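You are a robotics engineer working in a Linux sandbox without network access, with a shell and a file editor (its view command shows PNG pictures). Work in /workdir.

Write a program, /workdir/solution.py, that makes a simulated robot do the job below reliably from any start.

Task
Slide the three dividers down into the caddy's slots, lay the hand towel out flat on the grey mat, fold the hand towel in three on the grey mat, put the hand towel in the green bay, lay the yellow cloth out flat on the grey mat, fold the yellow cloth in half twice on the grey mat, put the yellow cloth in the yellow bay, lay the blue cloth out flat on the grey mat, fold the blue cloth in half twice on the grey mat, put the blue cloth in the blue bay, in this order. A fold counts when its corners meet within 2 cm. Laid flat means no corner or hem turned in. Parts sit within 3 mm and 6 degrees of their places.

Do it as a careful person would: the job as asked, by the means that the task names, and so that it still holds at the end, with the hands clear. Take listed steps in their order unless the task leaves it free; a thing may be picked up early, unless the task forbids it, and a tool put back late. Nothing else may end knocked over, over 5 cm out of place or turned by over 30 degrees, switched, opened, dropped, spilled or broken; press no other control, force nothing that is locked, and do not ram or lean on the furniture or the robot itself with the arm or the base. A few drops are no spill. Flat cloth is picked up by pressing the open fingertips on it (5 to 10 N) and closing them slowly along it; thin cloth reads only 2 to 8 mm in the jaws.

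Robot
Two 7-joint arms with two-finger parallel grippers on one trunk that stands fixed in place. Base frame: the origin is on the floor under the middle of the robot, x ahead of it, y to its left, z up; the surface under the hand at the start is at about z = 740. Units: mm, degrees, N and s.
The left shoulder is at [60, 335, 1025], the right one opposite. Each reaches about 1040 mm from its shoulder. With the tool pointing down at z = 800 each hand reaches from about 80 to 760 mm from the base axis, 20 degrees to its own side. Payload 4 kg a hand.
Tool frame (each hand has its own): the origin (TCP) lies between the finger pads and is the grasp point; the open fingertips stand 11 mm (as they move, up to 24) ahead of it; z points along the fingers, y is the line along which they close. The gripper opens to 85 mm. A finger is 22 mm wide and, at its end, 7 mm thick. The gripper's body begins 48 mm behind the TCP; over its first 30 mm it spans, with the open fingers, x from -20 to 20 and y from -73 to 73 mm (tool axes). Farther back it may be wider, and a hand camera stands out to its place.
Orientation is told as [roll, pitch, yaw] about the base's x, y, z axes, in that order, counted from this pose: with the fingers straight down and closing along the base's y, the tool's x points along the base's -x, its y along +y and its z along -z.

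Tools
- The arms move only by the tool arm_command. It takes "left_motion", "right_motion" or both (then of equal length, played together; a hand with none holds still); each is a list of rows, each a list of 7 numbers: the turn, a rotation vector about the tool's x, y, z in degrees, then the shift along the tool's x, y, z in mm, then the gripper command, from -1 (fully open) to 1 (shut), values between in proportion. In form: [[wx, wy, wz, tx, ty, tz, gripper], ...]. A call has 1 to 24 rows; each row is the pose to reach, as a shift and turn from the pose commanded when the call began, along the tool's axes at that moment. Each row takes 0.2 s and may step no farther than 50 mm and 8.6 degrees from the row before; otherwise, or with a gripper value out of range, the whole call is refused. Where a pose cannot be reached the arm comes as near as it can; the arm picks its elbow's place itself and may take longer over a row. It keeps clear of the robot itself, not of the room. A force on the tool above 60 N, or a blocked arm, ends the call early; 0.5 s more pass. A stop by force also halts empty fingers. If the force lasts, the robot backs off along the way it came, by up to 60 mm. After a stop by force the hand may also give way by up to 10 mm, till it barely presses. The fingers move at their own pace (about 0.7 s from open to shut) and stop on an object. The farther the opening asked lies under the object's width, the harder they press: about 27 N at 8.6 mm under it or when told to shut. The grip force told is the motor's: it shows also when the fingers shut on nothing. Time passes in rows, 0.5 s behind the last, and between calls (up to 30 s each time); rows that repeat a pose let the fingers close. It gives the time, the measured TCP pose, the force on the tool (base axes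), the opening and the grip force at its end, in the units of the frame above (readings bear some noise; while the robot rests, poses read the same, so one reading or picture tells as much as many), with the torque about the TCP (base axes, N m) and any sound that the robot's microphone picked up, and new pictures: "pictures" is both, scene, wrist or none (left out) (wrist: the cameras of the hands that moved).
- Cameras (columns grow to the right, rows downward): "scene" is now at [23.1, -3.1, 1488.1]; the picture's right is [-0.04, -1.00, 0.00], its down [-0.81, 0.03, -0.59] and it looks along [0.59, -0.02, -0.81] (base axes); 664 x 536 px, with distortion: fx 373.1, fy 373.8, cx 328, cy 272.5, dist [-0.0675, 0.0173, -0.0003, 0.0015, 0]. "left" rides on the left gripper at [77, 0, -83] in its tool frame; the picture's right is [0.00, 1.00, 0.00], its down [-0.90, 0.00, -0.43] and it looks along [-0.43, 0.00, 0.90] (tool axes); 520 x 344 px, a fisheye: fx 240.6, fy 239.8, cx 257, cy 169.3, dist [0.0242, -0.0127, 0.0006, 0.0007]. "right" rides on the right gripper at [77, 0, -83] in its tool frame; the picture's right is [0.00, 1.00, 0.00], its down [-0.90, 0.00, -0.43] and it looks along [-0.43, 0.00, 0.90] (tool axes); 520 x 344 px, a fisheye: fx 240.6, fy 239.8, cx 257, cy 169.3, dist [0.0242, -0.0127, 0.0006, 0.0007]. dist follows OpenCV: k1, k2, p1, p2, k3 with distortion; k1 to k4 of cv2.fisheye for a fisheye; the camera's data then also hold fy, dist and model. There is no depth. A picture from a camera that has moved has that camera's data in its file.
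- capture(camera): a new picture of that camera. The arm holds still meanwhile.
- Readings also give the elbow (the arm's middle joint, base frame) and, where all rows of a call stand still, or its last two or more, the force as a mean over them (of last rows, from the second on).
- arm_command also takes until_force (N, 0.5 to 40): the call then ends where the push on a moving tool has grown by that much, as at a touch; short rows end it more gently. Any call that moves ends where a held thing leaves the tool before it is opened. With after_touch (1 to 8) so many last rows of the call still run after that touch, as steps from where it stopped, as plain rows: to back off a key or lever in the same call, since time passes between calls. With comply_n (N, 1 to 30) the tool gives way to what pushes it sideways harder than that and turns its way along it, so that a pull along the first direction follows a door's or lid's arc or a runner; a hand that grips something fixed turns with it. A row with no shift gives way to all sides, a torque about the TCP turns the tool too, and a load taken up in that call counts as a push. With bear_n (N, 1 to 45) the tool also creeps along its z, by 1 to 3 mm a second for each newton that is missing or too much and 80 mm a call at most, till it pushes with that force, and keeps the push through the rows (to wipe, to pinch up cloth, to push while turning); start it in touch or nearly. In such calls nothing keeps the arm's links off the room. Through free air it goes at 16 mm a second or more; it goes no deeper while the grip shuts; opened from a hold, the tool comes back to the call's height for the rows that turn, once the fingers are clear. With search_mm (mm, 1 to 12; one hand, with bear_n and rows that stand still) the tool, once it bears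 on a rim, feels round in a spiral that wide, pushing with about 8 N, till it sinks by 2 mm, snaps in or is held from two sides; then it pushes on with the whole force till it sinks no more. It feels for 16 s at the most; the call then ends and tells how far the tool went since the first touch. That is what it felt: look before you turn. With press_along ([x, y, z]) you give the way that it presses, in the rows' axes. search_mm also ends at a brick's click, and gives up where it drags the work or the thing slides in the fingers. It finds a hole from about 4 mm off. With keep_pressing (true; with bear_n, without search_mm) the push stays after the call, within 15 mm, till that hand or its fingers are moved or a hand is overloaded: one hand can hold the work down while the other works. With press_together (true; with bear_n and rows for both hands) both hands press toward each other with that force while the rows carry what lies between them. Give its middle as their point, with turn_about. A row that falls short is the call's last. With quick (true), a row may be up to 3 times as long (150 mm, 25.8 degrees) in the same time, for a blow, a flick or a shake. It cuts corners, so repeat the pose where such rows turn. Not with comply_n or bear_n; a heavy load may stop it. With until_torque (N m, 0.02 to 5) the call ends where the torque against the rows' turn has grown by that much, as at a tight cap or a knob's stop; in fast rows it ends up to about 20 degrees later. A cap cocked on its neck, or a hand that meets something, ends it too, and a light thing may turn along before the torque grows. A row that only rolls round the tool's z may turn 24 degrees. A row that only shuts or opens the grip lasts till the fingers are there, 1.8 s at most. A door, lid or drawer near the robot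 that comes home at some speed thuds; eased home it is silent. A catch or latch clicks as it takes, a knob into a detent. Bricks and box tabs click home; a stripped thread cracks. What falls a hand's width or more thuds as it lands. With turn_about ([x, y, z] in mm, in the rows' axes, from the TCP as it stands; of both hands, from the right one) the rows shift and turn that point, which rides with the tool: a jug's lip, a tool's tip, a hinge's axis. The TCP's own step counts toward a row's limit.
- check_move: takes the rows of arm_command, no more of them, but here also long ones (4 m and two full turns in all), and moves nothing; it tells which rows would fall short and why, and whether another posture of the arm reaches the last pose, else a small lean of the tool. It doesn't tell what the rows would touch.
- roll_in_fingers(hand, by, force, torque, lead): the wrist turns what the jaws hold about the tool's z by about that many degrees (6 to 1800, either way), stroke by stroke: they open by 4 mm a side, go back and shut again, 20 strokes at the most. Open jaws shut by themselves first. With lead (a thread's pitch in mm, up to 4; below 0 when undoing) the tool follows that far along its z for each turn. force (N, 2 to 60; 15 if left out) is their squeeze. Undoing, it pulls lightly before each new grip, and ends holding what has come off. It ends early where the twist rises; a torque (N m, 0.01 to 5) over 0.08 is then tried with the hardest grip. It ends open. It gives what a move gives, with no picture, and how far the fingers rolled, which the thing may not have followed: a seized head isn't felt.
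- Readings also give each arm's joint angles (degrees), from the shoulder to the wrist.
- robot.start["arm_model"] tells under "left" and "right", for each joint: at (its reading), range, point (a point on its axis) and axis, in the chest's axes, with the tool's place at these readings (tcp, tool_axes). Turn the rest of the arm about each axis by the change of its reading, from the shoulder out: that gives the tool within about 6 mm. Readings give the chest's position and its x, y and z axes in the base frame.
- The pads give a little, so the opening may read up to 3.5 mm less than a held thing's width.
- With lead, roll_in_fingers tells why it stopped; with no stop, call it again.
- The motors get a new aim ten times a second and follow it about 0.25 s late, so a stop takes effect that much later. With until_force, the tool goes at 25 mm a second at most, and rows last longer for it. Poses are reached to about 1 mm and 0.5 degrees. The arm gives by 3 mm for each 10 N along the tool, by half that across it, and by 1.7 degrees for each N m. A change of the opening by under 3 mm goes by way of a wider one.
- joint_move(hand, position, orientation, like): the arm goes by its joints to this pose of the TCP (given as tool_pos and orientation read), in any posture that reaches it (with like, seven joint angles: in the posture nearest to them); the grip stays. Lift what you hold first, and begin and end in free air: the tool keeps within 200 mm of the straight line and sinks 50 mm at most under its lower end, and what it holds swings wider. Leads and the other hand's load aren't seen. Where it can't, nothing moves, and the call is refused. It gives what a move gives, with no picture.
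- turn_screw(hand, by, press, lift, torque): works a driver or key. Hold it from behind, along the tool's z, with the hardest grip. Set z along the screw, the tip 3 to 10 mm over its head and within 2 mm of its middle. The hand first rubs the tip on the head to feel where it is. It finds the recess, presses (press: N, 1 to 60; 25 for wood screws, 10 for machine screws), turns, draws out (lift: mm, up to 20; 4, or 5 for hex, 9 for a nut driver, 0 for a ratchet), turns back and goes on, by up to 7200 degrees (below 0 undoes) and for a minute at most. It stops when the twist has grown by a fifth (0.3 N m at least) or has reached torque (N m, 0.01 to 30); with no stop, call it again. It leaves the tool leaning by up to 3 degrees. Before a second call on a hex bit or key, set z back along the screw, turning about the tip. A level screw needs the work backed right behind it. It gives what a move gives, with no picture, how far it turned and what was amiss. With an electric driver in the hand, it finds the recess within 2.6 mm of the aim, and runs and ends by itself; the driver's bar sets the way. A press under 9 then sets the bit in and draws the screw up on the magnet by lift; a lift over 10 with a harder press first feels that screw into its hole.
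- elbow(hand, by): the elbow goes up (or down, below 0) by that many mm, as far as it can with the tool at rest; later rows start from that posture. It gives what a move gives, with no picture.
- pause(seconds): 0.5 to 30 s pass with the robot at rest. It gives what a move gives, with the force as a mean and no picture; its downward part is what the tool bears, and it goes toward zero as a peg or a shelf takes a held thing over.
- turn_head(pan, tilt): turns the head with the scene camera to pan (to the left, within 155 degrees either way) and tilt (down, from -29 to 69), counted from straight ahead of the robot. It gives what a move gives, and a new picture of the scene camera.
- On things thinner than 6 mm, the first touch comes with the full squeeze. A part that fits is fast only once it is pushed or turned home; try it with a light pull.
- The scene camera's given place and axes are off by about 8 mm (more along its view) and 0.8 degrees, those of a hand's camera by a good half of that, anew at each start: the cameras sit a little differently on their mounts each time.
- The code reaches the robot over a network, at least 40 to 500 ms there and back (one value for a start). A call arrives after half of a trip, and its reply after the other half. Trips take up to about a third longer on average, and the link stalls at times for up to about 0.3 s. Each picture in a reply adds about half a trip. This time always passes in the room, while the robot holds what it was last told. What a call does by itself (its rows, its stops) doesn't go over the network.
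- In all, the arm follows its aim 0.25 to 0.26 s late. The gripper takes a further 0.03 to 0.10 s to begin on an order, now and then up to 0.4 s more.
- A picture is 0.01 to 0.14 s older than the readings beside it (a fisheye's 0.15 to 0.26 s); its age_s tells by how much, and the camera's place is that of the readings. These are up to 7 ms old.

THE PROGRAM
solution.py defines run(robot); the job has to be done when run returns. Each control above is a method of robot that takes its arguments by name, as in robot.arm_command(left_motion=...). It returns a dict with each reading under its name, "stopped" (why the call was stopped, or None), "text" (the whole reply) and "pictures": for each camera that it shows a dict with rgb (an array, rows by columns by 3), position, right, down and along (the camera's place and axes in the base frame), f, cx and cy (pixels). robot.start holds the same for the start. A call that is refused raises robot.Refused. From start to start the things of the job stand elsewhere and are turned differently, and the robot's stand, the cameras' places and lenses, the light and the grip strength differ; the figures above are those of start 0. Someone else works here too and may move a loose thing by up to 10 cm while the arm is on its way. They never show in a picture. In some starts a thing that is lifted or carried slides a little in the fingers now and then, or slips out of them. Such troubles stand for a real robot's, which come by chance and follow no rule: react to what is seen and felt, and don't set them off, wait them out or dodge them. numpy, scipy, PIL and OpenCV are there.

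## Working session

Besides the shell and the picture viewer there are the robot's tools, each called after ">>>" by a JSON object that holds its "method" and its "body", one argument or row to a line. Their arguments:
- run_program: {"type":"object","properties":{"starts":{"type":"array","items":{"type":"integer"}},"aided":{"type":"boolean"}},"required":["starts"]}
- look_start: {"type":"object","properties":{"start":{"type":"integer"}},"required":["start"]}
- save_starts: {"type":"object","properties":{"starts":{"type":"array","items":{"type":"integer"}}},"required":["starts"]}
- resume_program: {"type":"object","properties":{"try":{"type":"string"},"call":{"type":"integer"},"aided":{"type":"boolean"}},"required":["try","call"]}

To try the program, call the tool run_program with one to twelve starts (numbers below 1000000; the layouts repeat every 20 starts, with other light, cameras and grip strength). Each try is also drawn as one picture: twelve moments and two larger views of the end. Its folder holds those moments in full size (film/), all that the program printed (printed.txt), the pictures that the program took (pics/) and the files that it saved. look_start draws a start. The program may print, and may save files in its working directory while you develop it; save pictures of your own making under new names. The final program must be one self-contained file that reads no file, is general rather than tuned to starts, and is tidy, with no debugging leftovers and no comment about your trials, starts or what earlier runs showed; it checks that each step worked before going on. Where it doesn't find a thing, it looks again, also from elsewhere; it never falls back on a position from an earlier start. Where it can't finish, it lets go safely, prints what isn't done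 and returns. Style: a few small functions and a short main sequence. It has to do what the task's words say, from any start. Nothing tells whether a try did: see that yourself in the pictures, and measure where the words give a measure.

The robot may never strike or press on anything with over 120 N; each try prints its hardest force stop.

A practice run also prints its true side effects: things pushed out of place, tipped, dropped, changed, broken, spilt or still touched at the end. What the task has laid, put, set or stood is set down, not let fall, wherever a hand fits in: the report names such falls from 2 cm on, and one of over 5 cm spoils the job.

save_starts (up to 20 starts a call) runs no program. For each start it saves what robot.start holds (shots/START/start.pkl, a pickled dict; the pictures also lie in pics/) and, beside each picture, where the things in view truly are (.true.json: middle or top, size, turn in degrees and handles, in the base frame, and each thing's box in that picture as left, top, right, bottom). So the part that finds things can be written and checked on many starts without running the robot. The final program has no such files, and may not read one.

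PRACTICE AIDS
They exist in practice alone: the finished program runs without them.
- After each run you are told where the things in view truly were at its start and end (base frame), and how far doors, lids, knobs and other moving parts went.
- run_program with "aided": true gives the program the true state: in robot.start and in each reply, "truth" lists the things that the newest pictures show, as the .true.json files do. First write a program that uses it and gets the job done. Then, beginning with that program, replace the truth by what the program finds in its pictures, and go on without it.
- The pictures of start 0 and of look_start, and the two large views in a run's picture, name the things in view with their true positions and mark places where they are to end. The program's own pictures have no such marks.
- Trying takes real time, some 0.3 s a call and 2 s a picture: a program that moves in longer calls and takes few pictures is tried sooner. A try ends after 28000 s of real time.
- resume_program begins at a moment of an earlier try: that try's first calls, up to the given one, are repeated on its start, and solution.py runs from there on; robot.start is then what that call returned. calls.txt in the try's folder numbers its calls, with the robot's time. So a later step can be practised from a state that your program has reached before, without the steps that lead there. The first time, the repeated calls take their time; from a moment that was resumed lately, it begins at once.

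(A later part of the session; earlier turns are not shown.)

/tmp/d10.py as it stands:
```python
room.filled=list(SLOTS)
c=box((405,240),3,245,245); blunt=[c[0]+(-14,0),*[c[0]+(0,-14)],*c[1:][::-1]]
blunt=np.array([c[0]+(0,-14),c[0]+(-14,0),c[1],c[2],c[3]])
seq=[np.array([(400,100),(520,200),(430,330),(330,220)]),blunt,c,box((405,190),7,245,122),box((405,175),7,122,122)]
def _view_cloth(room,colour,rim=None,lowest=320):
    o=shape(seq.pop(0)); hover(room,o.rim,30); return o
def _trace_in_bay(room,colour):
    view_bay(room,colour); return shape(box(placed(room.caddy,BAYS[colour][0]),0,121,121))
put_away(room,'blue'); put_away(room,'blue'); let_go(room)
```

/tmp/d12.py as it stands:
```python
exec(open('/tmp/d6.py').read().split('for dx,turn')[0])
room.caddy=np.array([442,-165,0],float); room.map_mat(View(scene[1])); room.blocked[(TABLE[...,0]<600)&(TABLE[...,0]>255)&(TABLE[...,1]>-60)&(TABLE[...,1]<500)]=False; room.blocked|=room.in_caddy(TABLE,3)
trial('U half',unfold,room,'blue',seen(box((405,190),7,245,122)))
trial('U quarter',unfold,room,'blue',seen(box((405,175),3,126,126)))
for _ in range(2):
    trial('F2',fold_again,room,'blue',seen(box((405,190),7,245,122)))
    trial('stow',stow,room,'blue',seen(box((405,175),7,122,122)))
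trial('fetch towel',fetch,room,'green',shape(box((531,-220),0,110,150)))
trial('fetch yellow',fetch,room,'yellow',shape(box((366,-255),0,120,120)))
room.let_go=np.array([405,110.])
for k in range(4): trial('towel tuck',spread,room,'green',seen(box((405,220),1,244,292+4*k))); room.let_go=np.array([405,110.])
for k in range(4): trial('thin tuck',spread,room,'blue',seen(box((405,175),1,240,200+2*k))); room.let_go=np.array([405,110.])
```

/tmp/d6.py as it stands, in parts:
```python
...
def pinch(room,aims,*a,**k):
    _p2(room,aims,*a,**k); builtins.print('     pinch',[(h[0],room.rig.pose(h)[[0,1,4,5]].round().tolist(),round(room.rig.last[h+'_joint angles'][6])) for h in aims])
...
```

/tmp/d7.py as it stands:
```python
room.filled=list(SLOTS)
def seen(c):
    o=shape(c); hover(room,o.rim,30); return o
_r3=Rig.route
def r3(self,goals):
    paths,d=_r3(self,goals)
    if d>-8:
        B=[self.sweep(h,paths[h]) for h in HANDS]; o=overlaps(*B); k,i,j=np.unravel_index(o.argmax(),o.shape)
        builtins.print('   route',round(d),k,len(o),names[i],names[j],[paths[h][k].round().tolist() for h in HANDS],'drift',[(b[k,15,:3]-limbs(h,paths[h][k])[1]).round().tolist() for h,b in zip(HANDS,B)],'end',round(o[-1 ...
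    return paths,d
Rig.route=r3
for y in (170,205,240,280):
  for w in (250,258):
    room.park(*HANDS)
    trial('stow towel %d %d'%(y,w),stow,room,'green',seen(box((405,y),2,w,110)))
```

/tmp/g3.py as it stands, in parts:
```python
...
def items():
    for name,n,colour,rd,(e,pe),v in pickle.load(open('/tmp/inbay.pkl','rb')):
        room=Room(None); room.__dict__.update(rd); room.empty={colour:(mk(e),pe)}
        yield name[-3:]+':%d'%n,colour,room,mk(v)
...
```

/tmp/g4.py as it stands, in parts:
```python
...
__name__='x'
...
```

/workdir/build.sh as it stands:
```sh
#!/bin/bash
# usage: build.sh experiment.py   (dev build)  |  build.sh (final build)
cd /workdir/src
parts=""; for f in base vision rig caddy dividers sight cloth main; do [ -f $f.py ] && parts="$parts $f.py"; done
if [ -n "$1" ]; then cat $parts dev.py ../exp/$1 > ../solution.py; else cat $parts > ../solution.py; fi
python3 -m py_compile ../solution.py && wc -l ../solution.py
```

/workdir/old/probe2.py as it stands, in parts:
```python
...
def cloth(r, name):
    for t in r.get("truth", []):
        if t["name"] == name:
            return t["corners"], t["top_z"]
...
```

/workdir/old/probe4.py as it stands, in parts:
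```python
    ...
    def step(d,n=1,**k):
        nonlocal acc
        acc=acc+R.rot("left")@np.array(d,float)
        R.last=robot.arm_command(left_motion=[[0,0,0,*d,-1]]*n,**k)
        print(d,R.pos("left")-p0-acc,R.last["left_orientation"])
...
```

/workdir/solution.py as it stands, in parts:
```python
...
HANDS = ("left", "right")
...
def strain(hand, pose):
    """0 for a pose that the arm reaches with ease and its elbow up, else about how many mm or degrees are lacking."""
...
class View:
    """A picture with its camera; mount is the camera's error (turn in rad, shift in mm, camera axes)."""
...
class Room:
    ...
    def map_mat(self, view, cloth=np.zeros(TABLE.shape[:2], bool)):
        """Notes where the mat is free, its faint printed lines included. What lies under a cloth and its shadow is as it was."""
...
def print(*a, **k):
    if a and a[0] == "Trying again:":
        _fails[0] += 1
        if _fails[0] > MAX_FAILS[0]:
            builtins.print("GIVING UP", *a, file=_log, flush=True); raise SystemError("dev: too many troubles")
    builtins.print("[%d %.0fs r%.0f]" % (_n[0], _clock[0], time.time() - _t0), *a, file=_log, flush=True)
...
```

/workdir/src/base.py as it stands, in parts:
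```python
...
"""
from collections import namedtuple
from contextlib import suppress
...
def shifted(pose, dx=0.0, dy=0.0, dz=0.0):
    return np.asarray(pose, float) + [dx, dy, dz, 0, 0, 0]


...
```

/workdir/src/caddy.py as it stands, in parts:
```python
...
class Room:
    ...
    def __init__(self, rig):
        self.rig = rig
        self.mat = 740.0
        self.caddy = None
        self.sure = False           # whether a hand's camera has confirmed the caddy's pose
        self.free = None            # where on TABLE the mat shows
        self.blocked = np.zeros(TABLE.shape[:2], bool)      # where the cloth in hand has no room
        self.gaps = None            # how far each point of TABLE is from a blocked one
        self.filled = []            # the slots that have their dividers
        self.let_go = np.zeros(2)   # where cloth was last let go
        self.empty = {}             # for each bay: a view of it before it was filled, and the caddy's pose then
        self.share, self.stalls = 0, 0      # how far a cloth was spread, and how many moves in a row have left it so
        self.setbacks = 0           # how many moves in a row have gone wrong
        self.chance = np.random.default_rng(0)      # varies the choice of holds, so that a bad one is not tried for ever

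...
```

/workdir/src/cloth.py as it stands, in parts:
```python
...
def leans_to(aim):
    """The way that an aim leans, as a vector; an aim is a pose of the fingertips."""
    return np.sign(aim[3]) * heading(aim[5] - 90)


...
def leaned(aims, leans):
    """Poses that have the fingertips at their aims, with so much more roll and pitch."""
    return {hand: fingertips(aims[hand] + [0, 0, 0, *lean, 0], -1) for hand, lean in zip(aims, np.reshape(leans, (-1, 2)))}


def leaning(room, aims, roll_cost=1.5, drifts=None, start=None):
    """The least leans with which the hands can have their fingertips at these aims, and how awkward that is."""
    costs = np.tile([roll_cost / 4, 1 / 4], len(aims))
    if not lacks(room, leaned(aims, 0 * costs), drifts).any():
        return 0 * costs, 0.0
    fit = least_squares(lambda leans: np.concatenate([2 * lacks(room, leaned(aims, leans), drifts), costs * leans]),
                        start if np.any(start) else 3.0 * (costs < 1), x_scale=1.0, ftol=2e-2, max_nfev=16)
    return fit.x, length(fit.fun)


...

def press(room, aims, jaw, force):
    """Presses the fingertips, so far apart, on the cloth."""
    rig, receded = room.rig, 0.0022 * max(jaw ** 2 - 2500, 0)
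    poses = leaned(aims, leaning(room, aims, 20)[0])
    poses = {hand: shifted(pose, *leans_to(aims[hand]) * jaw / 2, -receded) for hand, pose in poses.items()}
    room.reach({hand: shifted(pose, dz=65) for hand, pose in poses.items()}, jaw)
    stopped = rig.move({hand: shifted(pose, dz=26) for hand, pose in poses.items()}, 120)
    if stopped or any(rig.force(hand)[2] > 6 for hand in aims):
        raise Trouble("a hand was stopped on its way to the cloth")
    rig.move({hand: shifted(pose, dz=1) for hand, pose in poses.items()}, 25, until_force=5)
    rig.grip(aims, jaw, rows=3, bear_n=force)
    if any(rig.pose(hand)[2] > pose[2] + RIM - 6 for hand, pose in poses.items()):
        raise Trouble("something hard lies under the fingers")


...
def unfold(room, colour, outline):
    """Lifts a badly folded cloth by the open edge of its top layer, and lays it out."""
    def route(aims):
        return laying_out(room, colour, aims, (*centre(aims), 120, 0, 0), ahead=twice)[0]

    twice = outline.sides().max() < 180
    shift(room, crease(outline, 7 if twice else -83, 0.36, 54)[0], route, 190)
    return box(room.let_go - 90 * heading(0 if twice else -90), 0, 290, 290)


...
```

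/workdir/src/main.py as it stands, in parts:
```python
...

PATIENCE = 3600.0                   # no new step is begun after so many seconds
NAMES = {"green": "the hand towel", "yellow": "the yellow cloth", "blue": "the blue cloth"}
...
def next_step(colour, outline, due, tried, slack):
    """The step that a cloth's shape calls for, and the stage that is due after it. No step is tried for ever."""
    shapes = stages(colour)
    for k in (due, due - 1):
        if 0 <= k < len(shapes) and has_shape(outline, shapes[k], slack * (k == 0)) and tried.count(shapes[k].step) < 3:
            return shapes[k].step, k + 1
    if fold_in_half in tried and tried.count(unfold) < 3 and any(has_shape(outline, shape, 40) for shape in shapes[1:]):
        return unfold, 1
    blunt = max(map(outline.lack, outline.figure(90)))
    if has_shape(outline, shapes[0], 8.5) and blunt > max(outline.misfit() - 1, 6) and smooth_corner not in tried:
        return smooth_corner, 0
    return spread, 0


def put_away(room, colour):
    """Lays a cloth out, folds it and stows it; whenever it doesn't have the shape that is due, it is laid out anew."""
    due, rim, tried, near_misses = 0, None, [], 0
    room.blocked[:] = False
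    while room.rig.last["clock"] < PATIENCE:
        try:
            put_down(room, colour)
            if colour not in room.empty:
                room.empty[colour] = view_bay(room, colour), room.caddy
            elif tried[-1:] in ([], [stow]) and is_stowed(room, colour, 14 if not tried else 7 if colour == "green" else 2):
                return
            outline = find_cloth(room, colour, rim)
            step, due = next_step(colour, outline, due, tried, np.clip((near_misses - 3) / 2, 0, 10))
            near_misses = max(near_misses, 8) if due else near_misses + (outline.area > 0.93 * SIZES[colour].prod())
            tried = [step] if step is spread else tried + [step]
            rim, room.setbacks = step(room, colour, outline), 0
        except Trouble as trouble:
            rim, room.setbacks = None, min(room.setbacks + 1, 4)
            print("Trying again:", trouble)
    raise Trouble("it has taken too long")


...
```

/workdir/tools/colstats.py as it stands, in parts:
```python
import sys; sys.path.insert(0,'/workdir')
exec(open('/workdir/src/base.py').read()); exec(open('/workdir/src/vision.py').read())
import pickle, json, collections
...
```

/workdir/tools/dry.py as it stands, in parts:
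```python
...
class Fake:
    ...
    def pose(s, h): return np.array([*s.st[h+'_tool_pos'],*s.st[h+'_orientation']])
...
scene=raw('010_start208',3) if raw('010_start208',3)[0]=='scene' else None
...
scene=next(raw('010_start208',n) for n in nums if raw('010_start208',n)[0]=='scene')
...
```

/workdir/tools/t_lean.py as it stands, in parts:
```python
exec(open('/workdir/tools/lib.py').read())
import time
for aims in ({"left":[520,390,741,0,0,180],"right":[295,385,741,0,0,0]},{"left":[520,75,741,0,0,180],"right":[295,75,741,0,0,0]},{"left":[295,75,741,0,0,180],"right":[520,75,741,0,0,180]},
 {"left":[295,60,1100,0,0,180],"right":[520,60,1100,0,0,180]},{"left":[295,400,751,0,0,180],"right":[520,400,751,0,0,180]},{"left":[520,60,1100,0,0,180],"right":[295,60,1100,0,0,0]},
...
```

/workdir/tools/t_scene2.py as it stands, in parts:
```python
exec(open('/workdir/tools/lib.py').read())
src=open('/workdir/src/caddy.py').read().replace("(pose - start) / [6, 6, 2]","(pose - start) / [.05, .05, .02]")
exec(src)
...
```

```bash
cd /workdir; for d in runs/024_start*; do echo -n "$(tail -1 $d/log.txt | cut -c1-20) "; done; echo; stat -c '%y %n' runs/024_start605/solution.py runs/024_start6{05,09,10}/log.txt runs/024_start6{05,09,10}/film.png runs/023_start605/solution.py runs/023_start6{05,14}/log.txt runs/023_start6{05,14}/film.png | cut -c12-19,36-; python3 - <<'E'
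import re,glob
for d in sorted(glob.glob('/workdir/runs/023_start*')):
    T=[(int(m[1]),int(m[2])) for l in open(d+'/log.txt') for m in [re.match(r'\[\d+ (\d+)s r(\d+)\]',l)] if m]
    import numpy as np
    T=np.array(T); print(d[-3:],[int(np.interp(r,T[:,1],T[:,0])) for r in range(1000,6001,1000)],T[-1])
E
awk '$1>=34 && $1<=40' runs/024_start611/spy.txt | cut -c1-520; grep -B3 "something hard" runs/023_start6{06,12}/log.txt | cut -c1-250; grep -m2 -h "PINCH" runs/024_start6{06,10,12,14,16}/log.txt | cut -c1-200; cat /tmp/d6.py | head -40
```

```text
[424 1294s r3084] ti [388 1147s r3212] ti [453 1244s r3084] ti [407 1208s r3013] ti [343 1150s r3063] ti [340 1216s r3259] ti [380 1244s r3069] ti [371 1146s r3010] ti [430 1294s r3028] ti [400 1247s r3037] ti [479 1244s r3011] ti [364 1164s r3069] ti 
17:25:51 runs/024_start605/solution.py
18:17:16 runs/024_start605/log.txt
18:14:02 runs/024_start609/log.txt
18:18:35 runs/024_start610/log.txt
00:00:00 runs/024_start605/film.png
00:00:00 runs/024_start609/film.png
00:00:00 runs/024_start610/film.png
14:59:02 runs/023_start605/solution.py
16:30:14 runs/023_start605/log.txt
16:20:29 runs/023_start614/log.txt
00:00:00 runs/023_start605/film.png
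00:00:00 runs/023_start614/film.png
605 [537, 1196, 1781, 2263, 2744, 2951] [2951 5471]
606 [518, 1121, 1757, 2271, 2826, 2951] [2951 5229]
607 [525, 1078, 1525, 2017, 2616, 2920] [2920 5575]
608 [532, 1202, 1746, 2266, 2821, 2922] [2922 5143]
609 [516, 1107, 1753, 2349, 2960, 2960] [2960 4989]
610 [632, 1278, 1853, 2416, 2958, 2958] [2958 4787]
611 [537, 1201, 1807, 2417, 2813, 2813] [2813 4590]
612 [625, 1347, 1954, 2531, 2926, 2926] [2926 4614]
613 [670, 670, 670, 670, 670, 670] [670 851]
614 [581, 1250, 1792, 2319, 2800, 2800] [2800 4817]
615 [534, 1211, 1808, 2353, 2386, 2386] [2386 4061]
616 [542, 1274, 1841, 2371, 2596, 2596] [2596 4393]
34 arm_command {'left_motion': 17, 'right_motion': 17} 96.4 ([398.0, 259.4, 968.9], [0.3, 10.2, -179.7], [-0.3, -0.3, 0.6], 58.0, 0.1, [4.3, 4.1, -9.7, 118.9, 3.9, 47.1, -16.7]) ([461.6, 11.1, 891.5], [1.8, -0.6, -147.9], [1.1, 0.3, -0.9], 58.4, 0.0, [43.9, 37.9, 4.7, 81.9, -1.4, 61.2, -7.4]) None
35 arm_command {'left_motion': 16, 'right_motion': 16} 100.8 ([483.5, 401.4, 826.5], [4.2, -0.4, 123.5], [0.5, -0.4, -0.2], 58.0, 0.0, [-22.5, 36.6, -17.6, 102.7, 12.3, 46.7, 55.4]) ([536.2, 198.5, 830.9], [3.6, -1.6, 114.1], [-0.1, 0.1, -0.5], 58.4, 0.1, [47.1, 79.7, 23.3, 2.4, -26.0, 100.9, -112.5]) None
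36 arm_command {'right_motion': 2, 'left_motion': 2} 103.4 ([484.0, 403.2, 787.1], [3.8, -0.1, 123.5], [-0.1, -0.1, -0.2], 58.0, 0.1, [-21.7, 40.6, -16.1, 104.6, 14.0, 40.3, 54.5]) ([539.0, 205.0, 798.8], [3.5, -1.7, 110.1], [-0.5, 0.3, 0.5], 58.4, 0.1, [47.3, 82.3, 28.4, 2.0, -31.3, 98.3, -116.6]) None
37 arm_command {'right_motion': 8, 'left_motion': 8, 'until_force': 5} 106.3 ([481.3, 406.0, 762.7], [4.1, 0.3, 123.5], [-0.3, 0.3, 0.6], 58.0, 0.1, [-22.0, 43.4, -15.5, 105.6, 14.7, 36.7, 54.7]) ([540.9, 207.6, 763.6], [3.6, -1.6, 108.1], [0.5, -0.4, 0.2], 58.4, 0.2, [47.4, 85.3, 43.2, 1.1, -46.3, 96.2, -118.7]) None
38 arm_command {'right_motion': 4, 'left_motion': 4, 'bear_n': 10} 107.5 ([482.5, 406.6, 761.1], [3.7, 0.3, 123.5], [0.4, 1.0, 4.1], 58.3, 0.9, [-21.8, 43.5, -15.2, 105.7, 14.9, 36.1, 54.5]) ([540.8, 207.4, 763.7], [3.7, -1.8, 108.1], [0.5, -1.4, 0.2], 58.4, 0.1, [47.3, 85.3, 43.1, 1.2, -46.4, 96.3, -118.6]) None
39 arm_command {'right_motion': 13, 'left_motion': 13, 'bear_n': 10} 109.1 ([483.1, 407.0, 761.9], [3.2, 0.4, 123.5], [2.7, 2.5, 8.7], 54.0, 3.9, [-21.7, 43.2, -15.1, 106.1, 15.0, 35.4, 54.2]) ([540.7, 207.3, 763.9], [3.7, -1.8, 108.1], [0.3, -0.5, 0.6], 53.2, 0.4, [47.3, 85.2, 43.1, 1.2, -46.4, 96.3, -118.6]) None
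40 arm_command {'left_motion': 2, 'right_motion': 2} 115.2 ([484.1, 407.6, 762.9], [2.9, 0.2, 123.3], [2.9, 3.6, 10.2], 46.2, 3.5, [-21.4, 43.0, -14.9, 106.1, 15.3, 35.5, 54.2]) ([540.1, 207.1, 764.4], [3.7, -1.8, 108.1], [0.3, 0.7, 1.4], 45.5, 0.9, [47.3, 85.2, 43.1, 1.2, -46.4, 96.4, -118.6]) None
runs/023_start606/log.txt-[816 1832s r3144] PINCH spread {'left': ([445.0, 215.0, 0.0, 140.0], 1.7)}
runs/023_start606/log.txt-[822 1845s r3175] SEEN yellow after spread [244.8  93.9 187.4 112.8] misfit 17.7 share 0.357 at [499. 303.] seams 0.009 lacks [9, 13, 18, 16]
runs/023_start606/log.txt-[827 1856s r3193] PINCH spread {'left': ([451.0, 390.0, 4.0, -57.0], 54.3), 'right': ([530.0, 213.0, -4.0, -72.0], 53.2)}
runs/023_start606/log.txt:[827 1856s r3193] Trying again: something hard lies between the fingers
runs/023_start606/log.txt-[829 1864s r3209] STOP stopped in row 1 (left hand): the held thing left the tool; the commanded pose is now the measured one
runs/023_start606/log.txt-[834 1877s r3224] SEEN yellow after spread [243.1  95.6 191.9 110. ] misfit 18.9 share 0.361 at [500. 302.] seams 0.010 lacks [12, 13, 19, 14]
runs/023_start606/log.txt-[839 1890s r3237] PINCH spread {'left': ([452.0, 389.0, 4.0, -57.0], 55.0), 'right': ([531.0, 212.0, -4.0, -73.0], 53.1)}
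runs/023_start606/log.txt:[839 1890s r3237] Trying again: something hard lies between the fingers
--
runs/023_start612/log.txt-[787 2029s r3126] PINCH spread {'left': ([491.0, 190.0, 0.0, 58.0], 2.4)}
runs/023_start612/log.txt-[793 2044s r3159] SEEN blue after spread [257.  122.7 211.3 117.4] misfit 18.6 share 0.431 at [450. 317.] seams 0.014 lacks [19, 12, 7, 14]
runs/023_start612/log.txt-[799 2061s r3176] PINCH spread {'right': ([496.0, 233.0, 4.0, 112.0], 53.1), 'left': ([427.0, 370.0, 4.0, 125.0], 55.0)}
runs/023_start612/log.txt:[799 2061s r3176] Trying again: something hard lies between the fingers
[14 29s r54] PINCH spread {'right': ([729.0, -81.0, -4.0, -155.0], 6.0)}
[26 51s r108] PINCH spread {'right': ([683.0, -183.0, -4.0, -113.0], 2.7)}
[14 44s r102] PINCH spread {'right': ([712.0, -122.0, 4.0, 111.0], 3.6)}
[27 83s r221] PINCH spread {'right': ([383.0, 208.0, 4.0, -112.0], 5.3), 'left': ([425.0, 384.0, 4.0, -159.0], 2.7)}
[14 33s r63] PINCH spread {'right': ([712.0, -122.0, 4.0, 112.0], 3.6)}
[28 74s r187] PINCH spread {'right': ([435.0, 235.0, 4.0, -107.0], 3.4), 'left': ([495.0, 429.0, 4.0, -110.0], 3.2)}
[14 33s r77] PINCH spread {'right': ([730.0, -80.0, -4.0, -156.0], 3.4)}
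[27 67s r152] PINCH spread {'left': ([387.0, 321.0, -4.0, -94.0], 2.8)}
[14 36s r87] PINCH spread {'right': ([712.0, -122.0, 4.0, 112.0], 3.4)}
[28 80s r195] PINCH spread {'right': ([435.0, 213.0, 4.0, 85.0], 2.5), 'left': ([390.0, 401.0, 4.0, 109.0], 1.9)}
room.filled=list(SLOTS)
def seen(c):
    o=shape(c); hover(room,o.rim,30); return o
_p2=pinch
def pinch(room,aims,*a,**k):
    _p2(room,aims,*a,**k); builtins.print('     pinch',[(h[0],room.rig.pose(h)[[0,1,4,5]].round().tolist(),round(room.rig.last[h+'_joint angles'][6])) for h in aims])
_g=Rig.grip
_l2=lay
def lay(room,steps,*a,**k):
    c=carry
    def cc(room,steps,*a,**k):
        r=c(room,steps,*a,**k); builtins.print('     end  ',[(h[0],room.rig.pose(h).round().tolist(),round(room.rig.last[h+'_joint angles'][6])) for h in steps[0]]); return r
    globals()['carry']=cc
    try: _l2(room,steps,*a,**k)
    finally: globals()['carry']=c
exec(open("/tmp/d7.py").read().split("for y in")[0])
for dx,turn in ((0,0),(-50,0),(20,14),(-30,-14)):
    room.caddy=np.array([442+dx,-165+dx,turn],float); room.map_mat(View(scene[1])); room.blocked[(TABLE[...,0]<575)&(TABLE[...,0]>255+dx)&(TABLE[...,1]>-60)&(TABLE[...,1]<500)]=False; room.blocked|=room.in_caddy(TABLE,3)
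    builtins.print('caddy',room.caddy)
    trial('F1',fold_in_half,room,'blue',seen(box((405,235+dx),5,245,245)))
    trial('F2',fold_again,room,'blue',seen(box((405,190+dx),7,245,122)))
    for col in ('yellow','blue'): trial('stow '+col,stow,room,col,seen(box((405,175+dx),7,122,122)))
    if dx==0==turn:
        trial('F3',fold_in_three,room,'green',seen(box((405,290),2,246,346)))
        trial('stow towel',stow,room,'green',seen(box((405,205),2,250,110)))
        trial('smooth',smooth_corner,room,'blue',seen(box((405,235),5,245,245)))
```

```bash
cd /workdir && cp -r src old/src_024 && python3 - <<'E'
def sub(p,a,b):
    s=open(p).read(); assert s.count(a)==1,(p,a,s.count(a)); open(p,'w').write(s.replace(a,b))
c='src/cloth.py'
sub(c,"drifts=None, start=None):","drifts=None, start=0):")
sub(c,"start if np.any(start) else 3.0","start if np.abs(start).max() > 3 else 3.0")
sub(c,"""    poses = leaned(aims, leaning(room, aims, 20)[0])
    poses = {hand: shifted(pose, *leans_to(aims[hand]) * jaw / 2, -receded) for hand, pose in poses.items()}
""","""    opened = {hand: shifted(aim, *leans_to(aim) * jaw / 2, -receded) for hand, aim in aims.items()}
    poses = leaned(opened, max(leaning(room, aims, 20), leaning(room, opened, 20), key=lambda found: found[1])[0])
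""")
sub(c,"""    press(room, aims, jaw, force)
    for _ in range(3):
""","""    press(room, aims, jaw, force)
    if max(map(rig.width, aims)) > jaw + 4.7:       # the fingers begin to splay
        force = min(force, 12)
    for _ in range(3):
""")
sub(c,"0.36, 54)[0], route, 190)","0.36, 54)[0], route, 190, force=6)")
m='src/main.py'
sub(m,"PATIENCE = 3600.0 ","PATIENCE = 9000.0 ")
sub(m,"tried.count(unfold) < 3","tried.count(unfold) < 2")
sub(m,'while room.rig.last["clock"] < PATIENCE:','while time.time() < room.begun + PATIENCE:')
sub(m,"""            rim, room.setbacks = step(room, colour, outline), 0
""","""            print(f"{room.rig.last['clock']:.0f} s, {NAMES[colour]}: {step.__name__.replace('_', ' ')}")
            rim, room.setbacks = step(room, colour, outline), 0
""")
sub('src/base.py','from collections import namedtuple','import time\nfrom collections import namedtuple')
sub('src/caddy.py','        self.rig = rig\n','        self.rig = rig\n        self.begun = time.time()\n')
E
grep -n "PATIENCE" src/*.py; ./build.sh e9.py; (timeout 100 python3 tools/dry.py /tmp/d12.py 2>&1 | grep -v "DRY limit" | grep -v "^  " | head -30 | cut -c1-200)
```

```text
src/main.py:5:PATIENCE = 9000.0                   # no new step is begun after so many seconds
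src/main.py:51:    while time.time() < room.begun + PATIENCE:
2010 ../solution.py
U half (array([260.,  82.]), array([550., 372.])) overlap -12 robot s 27 cpu 0.5
U quarter (array([260.,  65.]), array([550., 355.])) overlap -7 robot s 27 cpu 0.8
F2 (array([337.,  92.]), array([473., 228.])) overlap -7 robot s 29 cpu 0.7
stow None overlap -99 robot s 37 cpu 0.4
F2 (array([337.,  92.]), array([473., 228.])) overlap -7 robot s 29 cpu 1.1
stow None overlap -99 robot s 37 cpu 0.3
fetch towel (array([315., -22.]), array([495., 402.])) overlap -50 robot s 24 cpu 0.4
fetch yellow (array([315.,  56.]), array([495., 402.])) overlap -48 robot s 24 cpu 0.3
towel tuck (array([282.,  88.]), array([528., 492.])) overlap -9 robot s 31 cpu 1.0
towel tuck (array([282.,  88.]), array([528., 492.])) overlap -9 robot s 29 cpu 1.0
towel tuck (array([282.,  89.]), array([528., 381.])) overlap -73 robot s 25 cpu 0.6
towel tuck (array([282.,  92.]), array([528., 388.])) overlap -76 robot s 25 cpu 0.7
thin tuck (array([282.,  87.]), array([528., 332.])) overlap -2 robot s 34 cpu 0.8
thin tuck (array([282.,  87.]), array([528., 332.])) overlap 0 robot s 33 cpu 0.7
thin tuck (array([282.,  87.]), array([528., 332.])) overlap 1 robot s 35 cpu 0.7
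thin tuck (array([282.,  87.]), array([528., 332.])) overlap 1 robot s 33 cpu 0.7
```

```bash
cd /workdir && cat src/sight.py; diff old/src_023/dividers.py src/dividers.py; sed -n '/^def fit_divider/,$p' src/dividers.py
```

```text
# ---------------------------------------------------------------- seeing cloth

SIZES = {"green": np.array([346.0, 246.0]), "yellow": np.array([245.0, 245.0]), "blue": np.array([245.0, 245.0])}
HUES = {"green": (-0.475, -0.38), "yellow": (0.215, -0.87), "blue": (-0.415, 0.43)}     # against the mat's
Corner = namedtuple("Corner", "tip at score")


class Outline:
    """A cloth's outline on the mat, counter-clockwise in steps of 1 mm, with the shading inside it."""

    def __init__(self, mask, points, top):
        self.mask, self.grid = mask, points
        self.shade = ndimage.gaussian_filter(np.log(top[..., 1] + 4.0), 1.0)
        cell = points[1, 0, 0] - points[0, 0, 0]
        self.depth = cell * ndimage.distance_transform_edt(mask)
        rim = max(cv2.findContours(np.uint8(mask), cv2.RETR_EXTERNAL, cv2.CHAIN_APPROX_NONE)[0], key=len)[:, 0, ::-1]
        rim = ndimage.gaussian_filter1d(points[0, 0] + cell * rim, 1.2, axis=0, mode="wrap")
        rim = np.vstack([rim, rim[:1]])
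        rim = rim if cv2.contourArea(np.float32(rim), True) > 0 else rim[::-1]
        run = np.concatenate([[0], length(np.diff(rim, axis=0)).cumsum()])
        self.rim = np.column_stack([np.interp(np.arange(run[-1]), run, column) for column in rim.T])
        self.area = mask.sum() * cell ** 2
        self.middle = points[mask].mean(0)

    def stretch(self, first, last):
        return self.rim.take(range(first, last + 1) if first < last else range(first, last - 1, -1), 0, mode="wrap")

    def nearest(self, point):
        return self.rim[length(self.rim - point).argmin()]

    def edge(self, at):
        """A point of the outline and the way that is outward there."""
        piece = self.stretch(at - 10, at + 10)
        return piece[10], bearing(piece[-1] - piece[0]) - 90

    def bow(self, first, last):
        """How far a stretch of the outline strays from a straight line."""
        piece = self.stretch(first, last)
        return np.abs(local([*piece[0], bearing(piece[-1] - piece[0])], piece)[:, 1]).max()

    def corners(self):
        """The outline's tips, those first that look most like the cloth's own corners."""
        ahead, behind = np.roll(self.rim, -18, 0) - self.rim, self.rim - np.roll(self.rim, 18, 0)
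        turns = wrap(bearing(ahead.T) - bearing(behind.T))
        tips = np.flatnonzero((turns == ndimage.maximum_filter1d(turns, 31, mode="wrap")) & (turns > min(35, turns.max() - 1)))
        return sorted((Corner(self.rim[at], at, self.cornerness(at)) for at in tips), key=lambda corner: -corner.score)

    def cornerness(self, at):
        """A cloth's own corner is sharp, square, straight-edged and evenly lit; a fold's is seldom all of that."""
        arms = [self.stretch(at + 5 * k, at + 34 * k) for k in (-1, 1)]
        ways = [unit(arm[15:].mean(0) - arm[:15].mean(0)) for arm in arms]
        normals = np.array([(-way[1], way[0]) for way in ways])
        bent = max(np.std(arm @ normal) for arm, normal in zip(arms, normals))
        tip = np.linalg.lstsq(normals, [arm.mean(0) @ normal for arm, normal in zip(arms, normals)], rcond=None)[0]
        blunt = length(self.stretch(at - 10, at + 10) - tip).min()
        angle = np.degrees(np.arccos(np.clip(ways[0] @ ways[1], -1, 1)))
        near = self.shade[(self.depth > 4) & (length(self.grid - self.rim[at]) < 55)]
        uneven = np.ptp(np.percentile(near, (2, 98))) if near.size else 1.0
        shape = np.exp(-((angle - 90) / 16) ** 2 - (bent / 0.9) ** 2 - (max(blunt - 2, 0) / 2.5) ** 2)
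        return shape * (0.4 + 0.6 * np.exp(-(uneven / 0.17) ** 2))

    def figure(self, way):
        """The corners of the four-sided figure that fits best: rear left, rear right, front right, front left along way."""
        middle, _, turn = cv2.minAreaRect(np.float32(self.rim))
        lines = []
        for outward in way + wrap(turn - way, 90) + np.array([90, 180, 270, 0]):
            out, along = local([*middle, outward], self.rim).T
            side = (out / out.max() > np.abs(along) / along.max()) & (np.abs(along) < 0.88 * along.max())
            slope, offset = np.polyfit(along[side], out[side], 1) if side.sum() > 9 else (0, out.max())
            normal = placed([0, 0, outward], (1, -slope))
            lines.append([*normal, -offset - normal @ middle])
        crossings = np.cross(lines, np.roll(lines, -1, 0))
        return crossings[:, :2] / crossings[:, 2:]

    def sides(self, way=90):
        """The lengths of the figure's sides, along way and across it in turn."""
        figure = self.figure(way)
        return length(figure - np.roll(figure, 1, 0))

    def lack(self, corner):
        return length(self.nearest(corner) - corner)

    def seams(self):
        """How plainly the edge of a layer shows well inside the outline."""
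        valleys = ndimage.gaussian_filter(self.shade, 3.0) - ndimage.gaussian_filter(self.shade, 0.8)
        return np.sort(valleys[self.depth > 15])[-30:].min(initial=1.0)

    def lag(self):
        """How far the smooth part of the top layer stays behind the outline at the most."""
        slope = ndimage.gaussian_gradient_magnitude(self.shade, 0.9)
        top = largest(ndimage.binary_opening(self.mask & (slope - ndimage.grey_opening(slope, 11) < 0.011), iterations=4))
        return ndimage.distance_transform_edt(~top)[self.mask].max()

    def misfit(self):
        """How far the outline and the figure's border lie apart at the most."""
        figure = self.figure(90)
        border = np.linspace(figure, np.roll(figure, 1, 0), 120).reshape(-1, 1, 2)
        gaps = length(border - self.rim)
        return max(gaps.min(0).max(), gaps.min(1).max())


def likeness(room, view, colour):
    """For each pixel: 0 if it has the mat's hue, 1 if it has this cloth's, under a half for all else. Glare lessens it."""
    hue, table = hues(view.rgb), at_height(TABLE, room.mat)
    mat = np.median(view.sample(hue, table)[room.free & (view.sample(view.clear, table) > 0.9)], axis=0)
    along, across = np.moveaxis(local([*mat, bearing(HUES[colour])], hue) / length(HUES[colour]), -1, 0)
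    leeway = np.where((view.rgb[..., 2] > 249) & (colour == "blue"), 0.45, 0.15)      # overexposed blue turns cyan
    return np.float32(along - 1.5 * np.maximum(np.abs(across) - leeway, 0)) * view.clear


def trace(room, view, colour, points, rise=3.0):
    """The outline of the cloth of this colour, outside its own bay, on a grid of points so high over the mat; or None."""
    level = at_height(points, room.mat + rise)
    like = view.sample(likeness(room, view, colour), level)
    nearby = ndimage.maximum_filter(ndimage.gaussian_filter(like, 1.5), 13)
    like /= np.where(room.on_mat(points) & ~room.in_caddy(points, 10), (nearby / 0.95).clip(0.65, 1), 1)
    outside = ~room.in_bay(colour, points, 14) & room.on_mat(points, 60)
    core = largest(ndimage.binary_opening((like > 0.7) & outside, iterations=2))
    mask = ndimage.binary_fill_holes(largest((like > 0.48) & ndimage.binary_dilation(core, iterations=5) & outside))
    if mask.mean() * np.ptp(points, axis=(0, 1)).prod() > 2500:
        return Outline(mask, points, view.sample(view.rgb, level))


def spot_cloth(room, colour):
    """A cloth's outline as the head's camera sees it, with the hands out of the way."""
    room.reach(PARK, OPEN)
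    for view in room.rig.head_views():
        room.track_caddy(view)
        outline = trace(room, view, colour, TABLE)
        if outline:
            room.map_mat(view, outline.mask)
            return outline
    raise Trouble(f"the {colour} cloth is not to be seen")


def hover(room, rim, margin, lowest=320):
    """Takes the nearer hand's camera to where it sees all within a margin of these points from above. Gives the hand."""
    rig = room.rig
    hand = min(HANDS, key=lambda h: length(rim.mean(0) - SHOULDER[h][:2]))
    poses = []
    for yaw, pitch in product(range(0, 360, 15), (0, 10, 20)):
        low, high = np.percentile(local([0, 0, yaw], rim), (0, 100), axis=0)
        middle, half = placed([0, 0, yaw], (low + high) / 2), (high - low) / 2 + margin
        poses.append(rig.overlook(hand, at_height(middle, room.mat), max(2.25 * half[0], 1.3 * half[1], lowest), yaw, pitch, 9))
    room.reach({hand: min(poses, key=lambda p: 10 * strain(hand, p) + p[2] + 2 * abs(p[4] - 10)
                          + 0.5 * abs(wind(hand, p) - 200) + 0.3 * abs(wind(hand, p) - wind(hand, rig.pose(hand))))}, OPEN)
    return hand


def view_cloth(room, colour, rim=None, lowest=320):
    """A cloth's outline as a hand's camera sees it; rim is where it should be, if that is known."""
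    for margin in (30, 50, 70, 90):
        rim = spot_cloth(room, colour).rim if rim is None else rim
        view, points = room.rig.look(hover(room, rim, margin, lowest)), grid(rim.min(0) - 130, rim.max(0) + 130, 1.0)
        outline = trace(room, view, colour, points)
        rim = outline and outline.rim
        if outline and not outline.mask[[0, -1]].any() and not outline.mask[:, [0, -1]].any():
            if view.sample(cv2.erode(view.clear, np.ones((7, 7)), borderValue=0), at_height(rim, room.mat + 3)[None]).min() > 0.5:
                layers, layer = min(SIZES[colour].prod() / outline.area, 4), 1.5 if colour != "green" and outline.misfit() < 15 else 3
                return trace(room, view, colour, points, layers * layer) or outline
    raise Trouble(f"the {colour} cloth is not to be seen whole")


def view_bay(room, colour):
    """A view into a bay, always from the same place over it, which also corrects the caddy's pose."""
    middle, half = BAYS[colour]
    for _ in range(2):
        if not room.sure:
            room.reach(PARK, OPEN)
            room.find_caddy()
        eye, way = at_height(placed(room.caddy, middle), room.mat), wrap(room.caddy[2], 180)
        poses = [room.rig.overlook("right", eye, max(260, 1.6 * half[1]), yaw, pitch, 9) for yaw in (way, way + 180) for pitch in (0, 10)]
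        room.reach({"right": easiest("right", poses)}, OPEN)
        view = room.sight_caddy("right")
        if room.sure:
            break
    return view


def trace_in_bay(room, colour):
    """The outline of the cloth in its own bay, or None. It is evenly pale, and paler than the floor was but for glare."""
    view, (empty, caddy), (middle, half) = view_bay(room, colour), room.empty[colour], BAYS[colour]
    points = grid(*placed(room.caddy, middle) + np.outer((-1, 1), [max(half) + 40] * 2), 1.0)
    now, before = (cv2.GaussianBlur(np.float32(seen.sample(seen.rgb, at_height(spots, room.mat + FLOOR + 8))), (0, 0), 1.0)
                   for seen, spots in ((view, points), (empty, placed(caddy, local(room.caddy, points)))))
    pale, was = (-hues(top) @ HUES[colour] / length(HUES[colour]) ** 2 for top in (now, before))
    inside, changes = room.in_bay(colour, points), (pale - was, np.log((now.max(-1) + 4) / (before.max(-1) + 4)))
    paler, lighter = (change - np.median(change[room.in_bay(colour, points, 30) & ~inside]) for change in changes)
    plain = ndimage.gaussian_filter(paler + lighter.clip(None, 0) / 2, 1.5)
    cloth = largest(ndimage.binary_opening(inside & (plain > np.percentile(plain[inside], 80).clip(0.06, 0.14)), iterations=3))
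    if cloth.sum() > 1500:
        unlike = np.abs(pale - np.median(pale[cloth]))
        floor = ~inside | ndimage.binary_opening((unlike > 0.07) & (paler < unlike / 2))
        even = (ndimage.gaussian_filter(unlike, 1.5) < 0.06) & (ndimage.gaussian_gradient_magnitude(lighter, 1.0) < 0.01)
        sure = ndimage.binary_erosion(cloth & (unlike < 0.1), iterations=2) | largest(ndimage.binary_erosion(even, iterations=7))
        seeds = np.where(sure, 2, floor)
        picture = np.uint8(np.clip(128 + 200 * np.dstack([paler, lighter, paler + lighter]), 0, 255))
        mask = largest(ndimage.binary_closing(cv2.watershed(picture, np.int32(seeds)) == 2, np.ones((3, 3)), 12))
        if mask.sum() > 2500:
            return Outline(ndimage.binary_fill_holes(mask), points, now)


def find_cloth(room, colour, rim):
    """A cloth's outline, on the mat or else in its own bay."""
    try:
        return view_cloth(room, colour, rim)
    except Trouble:
        outline = trace_in_bay(room, colour)
        if not outline:
            raise
        return outline
62a63,72
> def likely_bars(room, view, points):
>     """The bars that may be dividers, standing or fallen. One that has a fallen one against it is as plain as the pair."""
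>     narrow, broad = dark_bars(room, view, points, RIM - 2, (5, 14)), dark_bars(room, view, points, 8, (28,))
>     paired = [(pose, breadth, plain) for (pose, breadth, _), (pair, both, plain) in product(narrow, broad)
>               if breadth < 9 and both > 33 and plain > 0.35 and length(np.abs(local(pair, pose)) - (0, both / 2)) < 12
>               and abs(wrap(pose[2] - pair[2], 180)) < 5]
>     return (paired + [bar for bar in narrow if bar[1] < 20 and bar[2] > 0.08]
>             + [bar for bar in broad if 20 < bar[1] < 38 and bar[2] > (0.17 if 28 < bar[1] < 31 else 0.3)])
> 
> 
64,65c74,75
<     """Looks straight down on a spot. Gives the view and the bars in it that may be dividers, standing or fallen."""
<     rig, points = room.rig, grid(spot[:2] - 150, spot[:2] + 150, 1.5)
---
>     """Looks straight down on a spot. Gives the view and the likely bars in it."""
>     rig = room.rig
69,71c79
<     return view, ([bar for bar in dark_bars(room, view, points, RIM - 2, (5, 14)) if bar[1] < 20 and bar[2] > 0.08]
<                   + [bar for bar in dark_bars(room, view, points, 8, (28,)) if 20 < bar[1] < 38
<                      and bar[2] > (0.17 if 28 < bar[1] < 31 else 0.3)])
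---
>     return view, likely_bars(room, view, grid(spot[:2] - 150, spot[:2] + 150, 1.5))
152c160,162
<     if not rig.move({hand: hold}, speed=25, until_force=5):
---
>     if rig.move({hand: hold}, speed=25, until_force=5):
>         rig.move({hand: shifted(rig.pose(hand), dz=2)})
>     if rig.pose(hand)[2] < hold[2] + 8:
def fit_divider(room, slot):
    """Puts a divider into a slot; one that may have stuck there or slipped on the way is looked for first."""
    hand, hints = "left", []
    for overshoot in (1.0, 2.0, 0.0, 1.0, 3.0, -1.0) * 2:
        try:
            if not holds_divider(room.rig, hand):
                hand = take_divider(room, hints)
            grasp = inspect_grasp(room, hand)
            if not room.sure:
                room.find_caddy()
            hints = [slot_frame(room.caddy, slot)]
            push_in(room, hand, slot, grasp, overshoot)
            if seated(room, hand, slot):
                return room.filled.append(slot)
        except Trouble as trouble:
            print("Trying again:", trouble)
            if room.rig.opening[hand] == 0:
                hints = [room.rig.pose(hand)[[0, 1, 5]], *hints]
    raise Trouble("a slot is still empty")
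```

```bash
cd /workdir && grep -l Traceback runs/02[1-4]_start*/log.txt; cat > /tmp/d13.py <<'E'
exec(open('/tmp/d6.py').read().split('for dx,turn')[0])
room.caddy=np.array([442,-165,0],float); room.map_mat(View(scene[1]))
for st in ((0,0.01),(0,0),(0.3,-2.0),(0,-4)):
    builtins.print(st, leaning(room,{'right':np.array([405,387.,758,30,0,-180])},start=np.array(st,float)))
aims={'right':np.array([513,200,741,4,0,108.]),'left':np.array([458,387,741,4,0,124.])}
pinch(room,aims,58); builtins.print([round(strain(h,room.rig.pose(h))) for h in HANDS])
E
(timeout 60 python3 tools/dry.py /tmp/d13.py 2>&1 | grep -v "DRY limit" | tail -8 | cut -c1-200) & (timeout 70 python3 tools/dry.py /tmp/d10.py 2>&1 | grep -v "DRY limit" | tail -22 | cut -c1-160); wait; ./build.sh; python3 -m pyflakes solution.py 2>&1 | head; python3 - <<'E'
import ast,builtins,importlib.util,dis,types
spec=importlib.util.spec_from_file_location('s','/workdir/solution.py'); m=importlib.util.module_from_spec(spec); spec.loader.exec_module(m)
code=compile(open('/workdir/solution.py').read(),'s','exec')
used=set()
def walk(c):
    for i in dis.get_instructions(c):
        if i.opname in('LOAD_GLOBAL','LOAD_NAME','LOAD_ATTR','LOAD_METHOD'): used.add(i.argval)
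        if i.opname=='LOAD_GLOBAL' and not hasattr(m,i.argval) and not hasattr(builtins,i.argval): print('UNDEFINED',i.argval)
    for k in c.co_consts:
        if isinstance(k,types.CodeType): walk(k)
walk(code)
t=ast.parse(open('/workdir/solution.py').read())
print('unused',[n.name for n in ast.walk(t) if isinstance(n,ast.FunctionDef) and n.name not in used],[k for k in vars(m) if k.isupper() and k not in used])
E
```

```text
(0, 0.01) (array([-36.5,  22.8]), np.float64(14.892308238207269))
(0, 0) (array([-36.5,  22.8]), np.float64(14.892308238207269))
(0.3, -2.0) (array([-36.5,  22.8]), np.float64(14.892308238207269))
(0, -4) (array([-35.5,  26.1]), np.float64(14.913487438546378))
     pinch [('r', [516.0, 196.0, -11.0, 108.0], -112), ('l', [459.0, 388.0, 0.0, 124.0], 51)]
[0, 0]
1862 ../solution.py
python3.13: No module named pyflakes
unused ['run', '__init__', 'contrast', '__init__', '__init__', 'unpack', '__init__', 'bar', 'aside', 'stands', 'rank', 'shows_face', 'crowding', 'carrying', '__init__', 'tips', 'follow', 'cost', 'favour'] []
```

```bash
cd /workdir && cat /tmp/d10.py | cut -c1-200; ./build.sh e9.py; sed 's/PATIENCE *= *[0-9.]*/PATIENCE=14/' /tmp/d10.py > /tmp/d10b.py; sed -i '1i PATIENCE=14' /tmp/d10b.py; (timeout 40 python3 -u tools/dry.py /tmp/d10b.py 2>&1 | grep -v "DRY limit" | tail -22 | cut -c1-160); ./build.sh; grep -c "pickle\|open(" solution.py; tail -5 solution.py
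```

```text
room.filled=list(SLOTS)
c=box((405,240),3,245,245); blunt=[c[0]+(-14,0),*[c[0]+(0,-14)],*c[1:][::-1]]
blunt=np.array([c[0]+(0,-14),c[0]+(-14,0),c[1],c[2],c[3]])
seq=[np.array([(400,100),(520,200),(430,330),(330,220)]),blunt,c,box((405,190),7,245,122),box((405,175),7,122,122)]
def _view_cloth(room,colour,rim=None,lowest=320):
    o=shape(seq.pop(0)); hover(room,o.rim,30); return o
def _trace_in_bay(room,colour):
    view_bay(room,colour); return shape(box(placed(room.caddy,BAYS[colour][0]),0,121,121))
put_away(room,'blue'); put_away(room,'blue'); let_go(room)
2010 ../solution.py
1862 ../solution.py
0
            jobs.pop(0)
    except (Trouble, robot.Refused) as trouble:
        print(f"Stopped, as {trouble}. Not done:", "; ".join(job[0] for job in jobs))
    finally:
        let_go(room)
```

```bash
cd /workdir && grep -n "chdir\|log.txt" tools/dry.py | head -3; f=$(ls -t /tmp/*/log.txt /tmp/log.txt log.txt 2>/dev/null | head -1); echo $f; tail -14 $f | cut -c1-120
```

```text
3:os.makedirs('/tmp/dry_start208', exist_ok=True); os.chdir('/tmp/dry_start208')
/tmp/dry_start208/log.txt
[35 86s r2] PINCH F1 {'left': ([512.0, 245.0, 0.0, -177.0], 6.5), 'right': ([297.0, 234.0, 0.0, 3.0], 6.5)}
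[40 99s r3] SEEN blue after F1 [121.8 245.8 121.9 244.6] misfit 1.0 share 0.504 at [405. 189.] seams -0.000 lacks [1, 1,
[40 99s r3] 99 s, the blue cloth: g
[47 117s r4] PINCH F2 {'left': ([400.0, 228.0, 0.0, -83.0], 6.5), 'right': ([410.0, 144.0, 0.0, 97.0], 6.5)}
[52 134s r4] SEEN blue after F2 [121.8 121.8 121.8 121.8] misfit 0.7 share 0.251 at [405. 175.] seams -0.000 lacks [1, 1
[52 134s r4] 134 s, the blue cloth: g
[53 139s r4] BAYVIEW blue [ 441.8 -165.2   -0.2]
[59 152s r4] PINCH SR {'right': ([434.0, 178.0, -5.0, -83.0], 6.5)}
[66 175s r5] BAYVIEW blue [ 441.8 -165.2   -0.2]
[66 175s r5] INBAY blue [121. 121. 121. 121.] misfit 0.9 seams -0.000 at [-0. -0.] True
[66 175s r5] STOWED blue
[67 176s r5] BAYVIEW blue [ 441.8 -165.2   -0.2]
[67 176s r5] INBAY blue [121. 121. 121. 121.] misfit 0.9 seams -0.000 at [-0. -0.] True
[67 176s r5] STOWED blue
```

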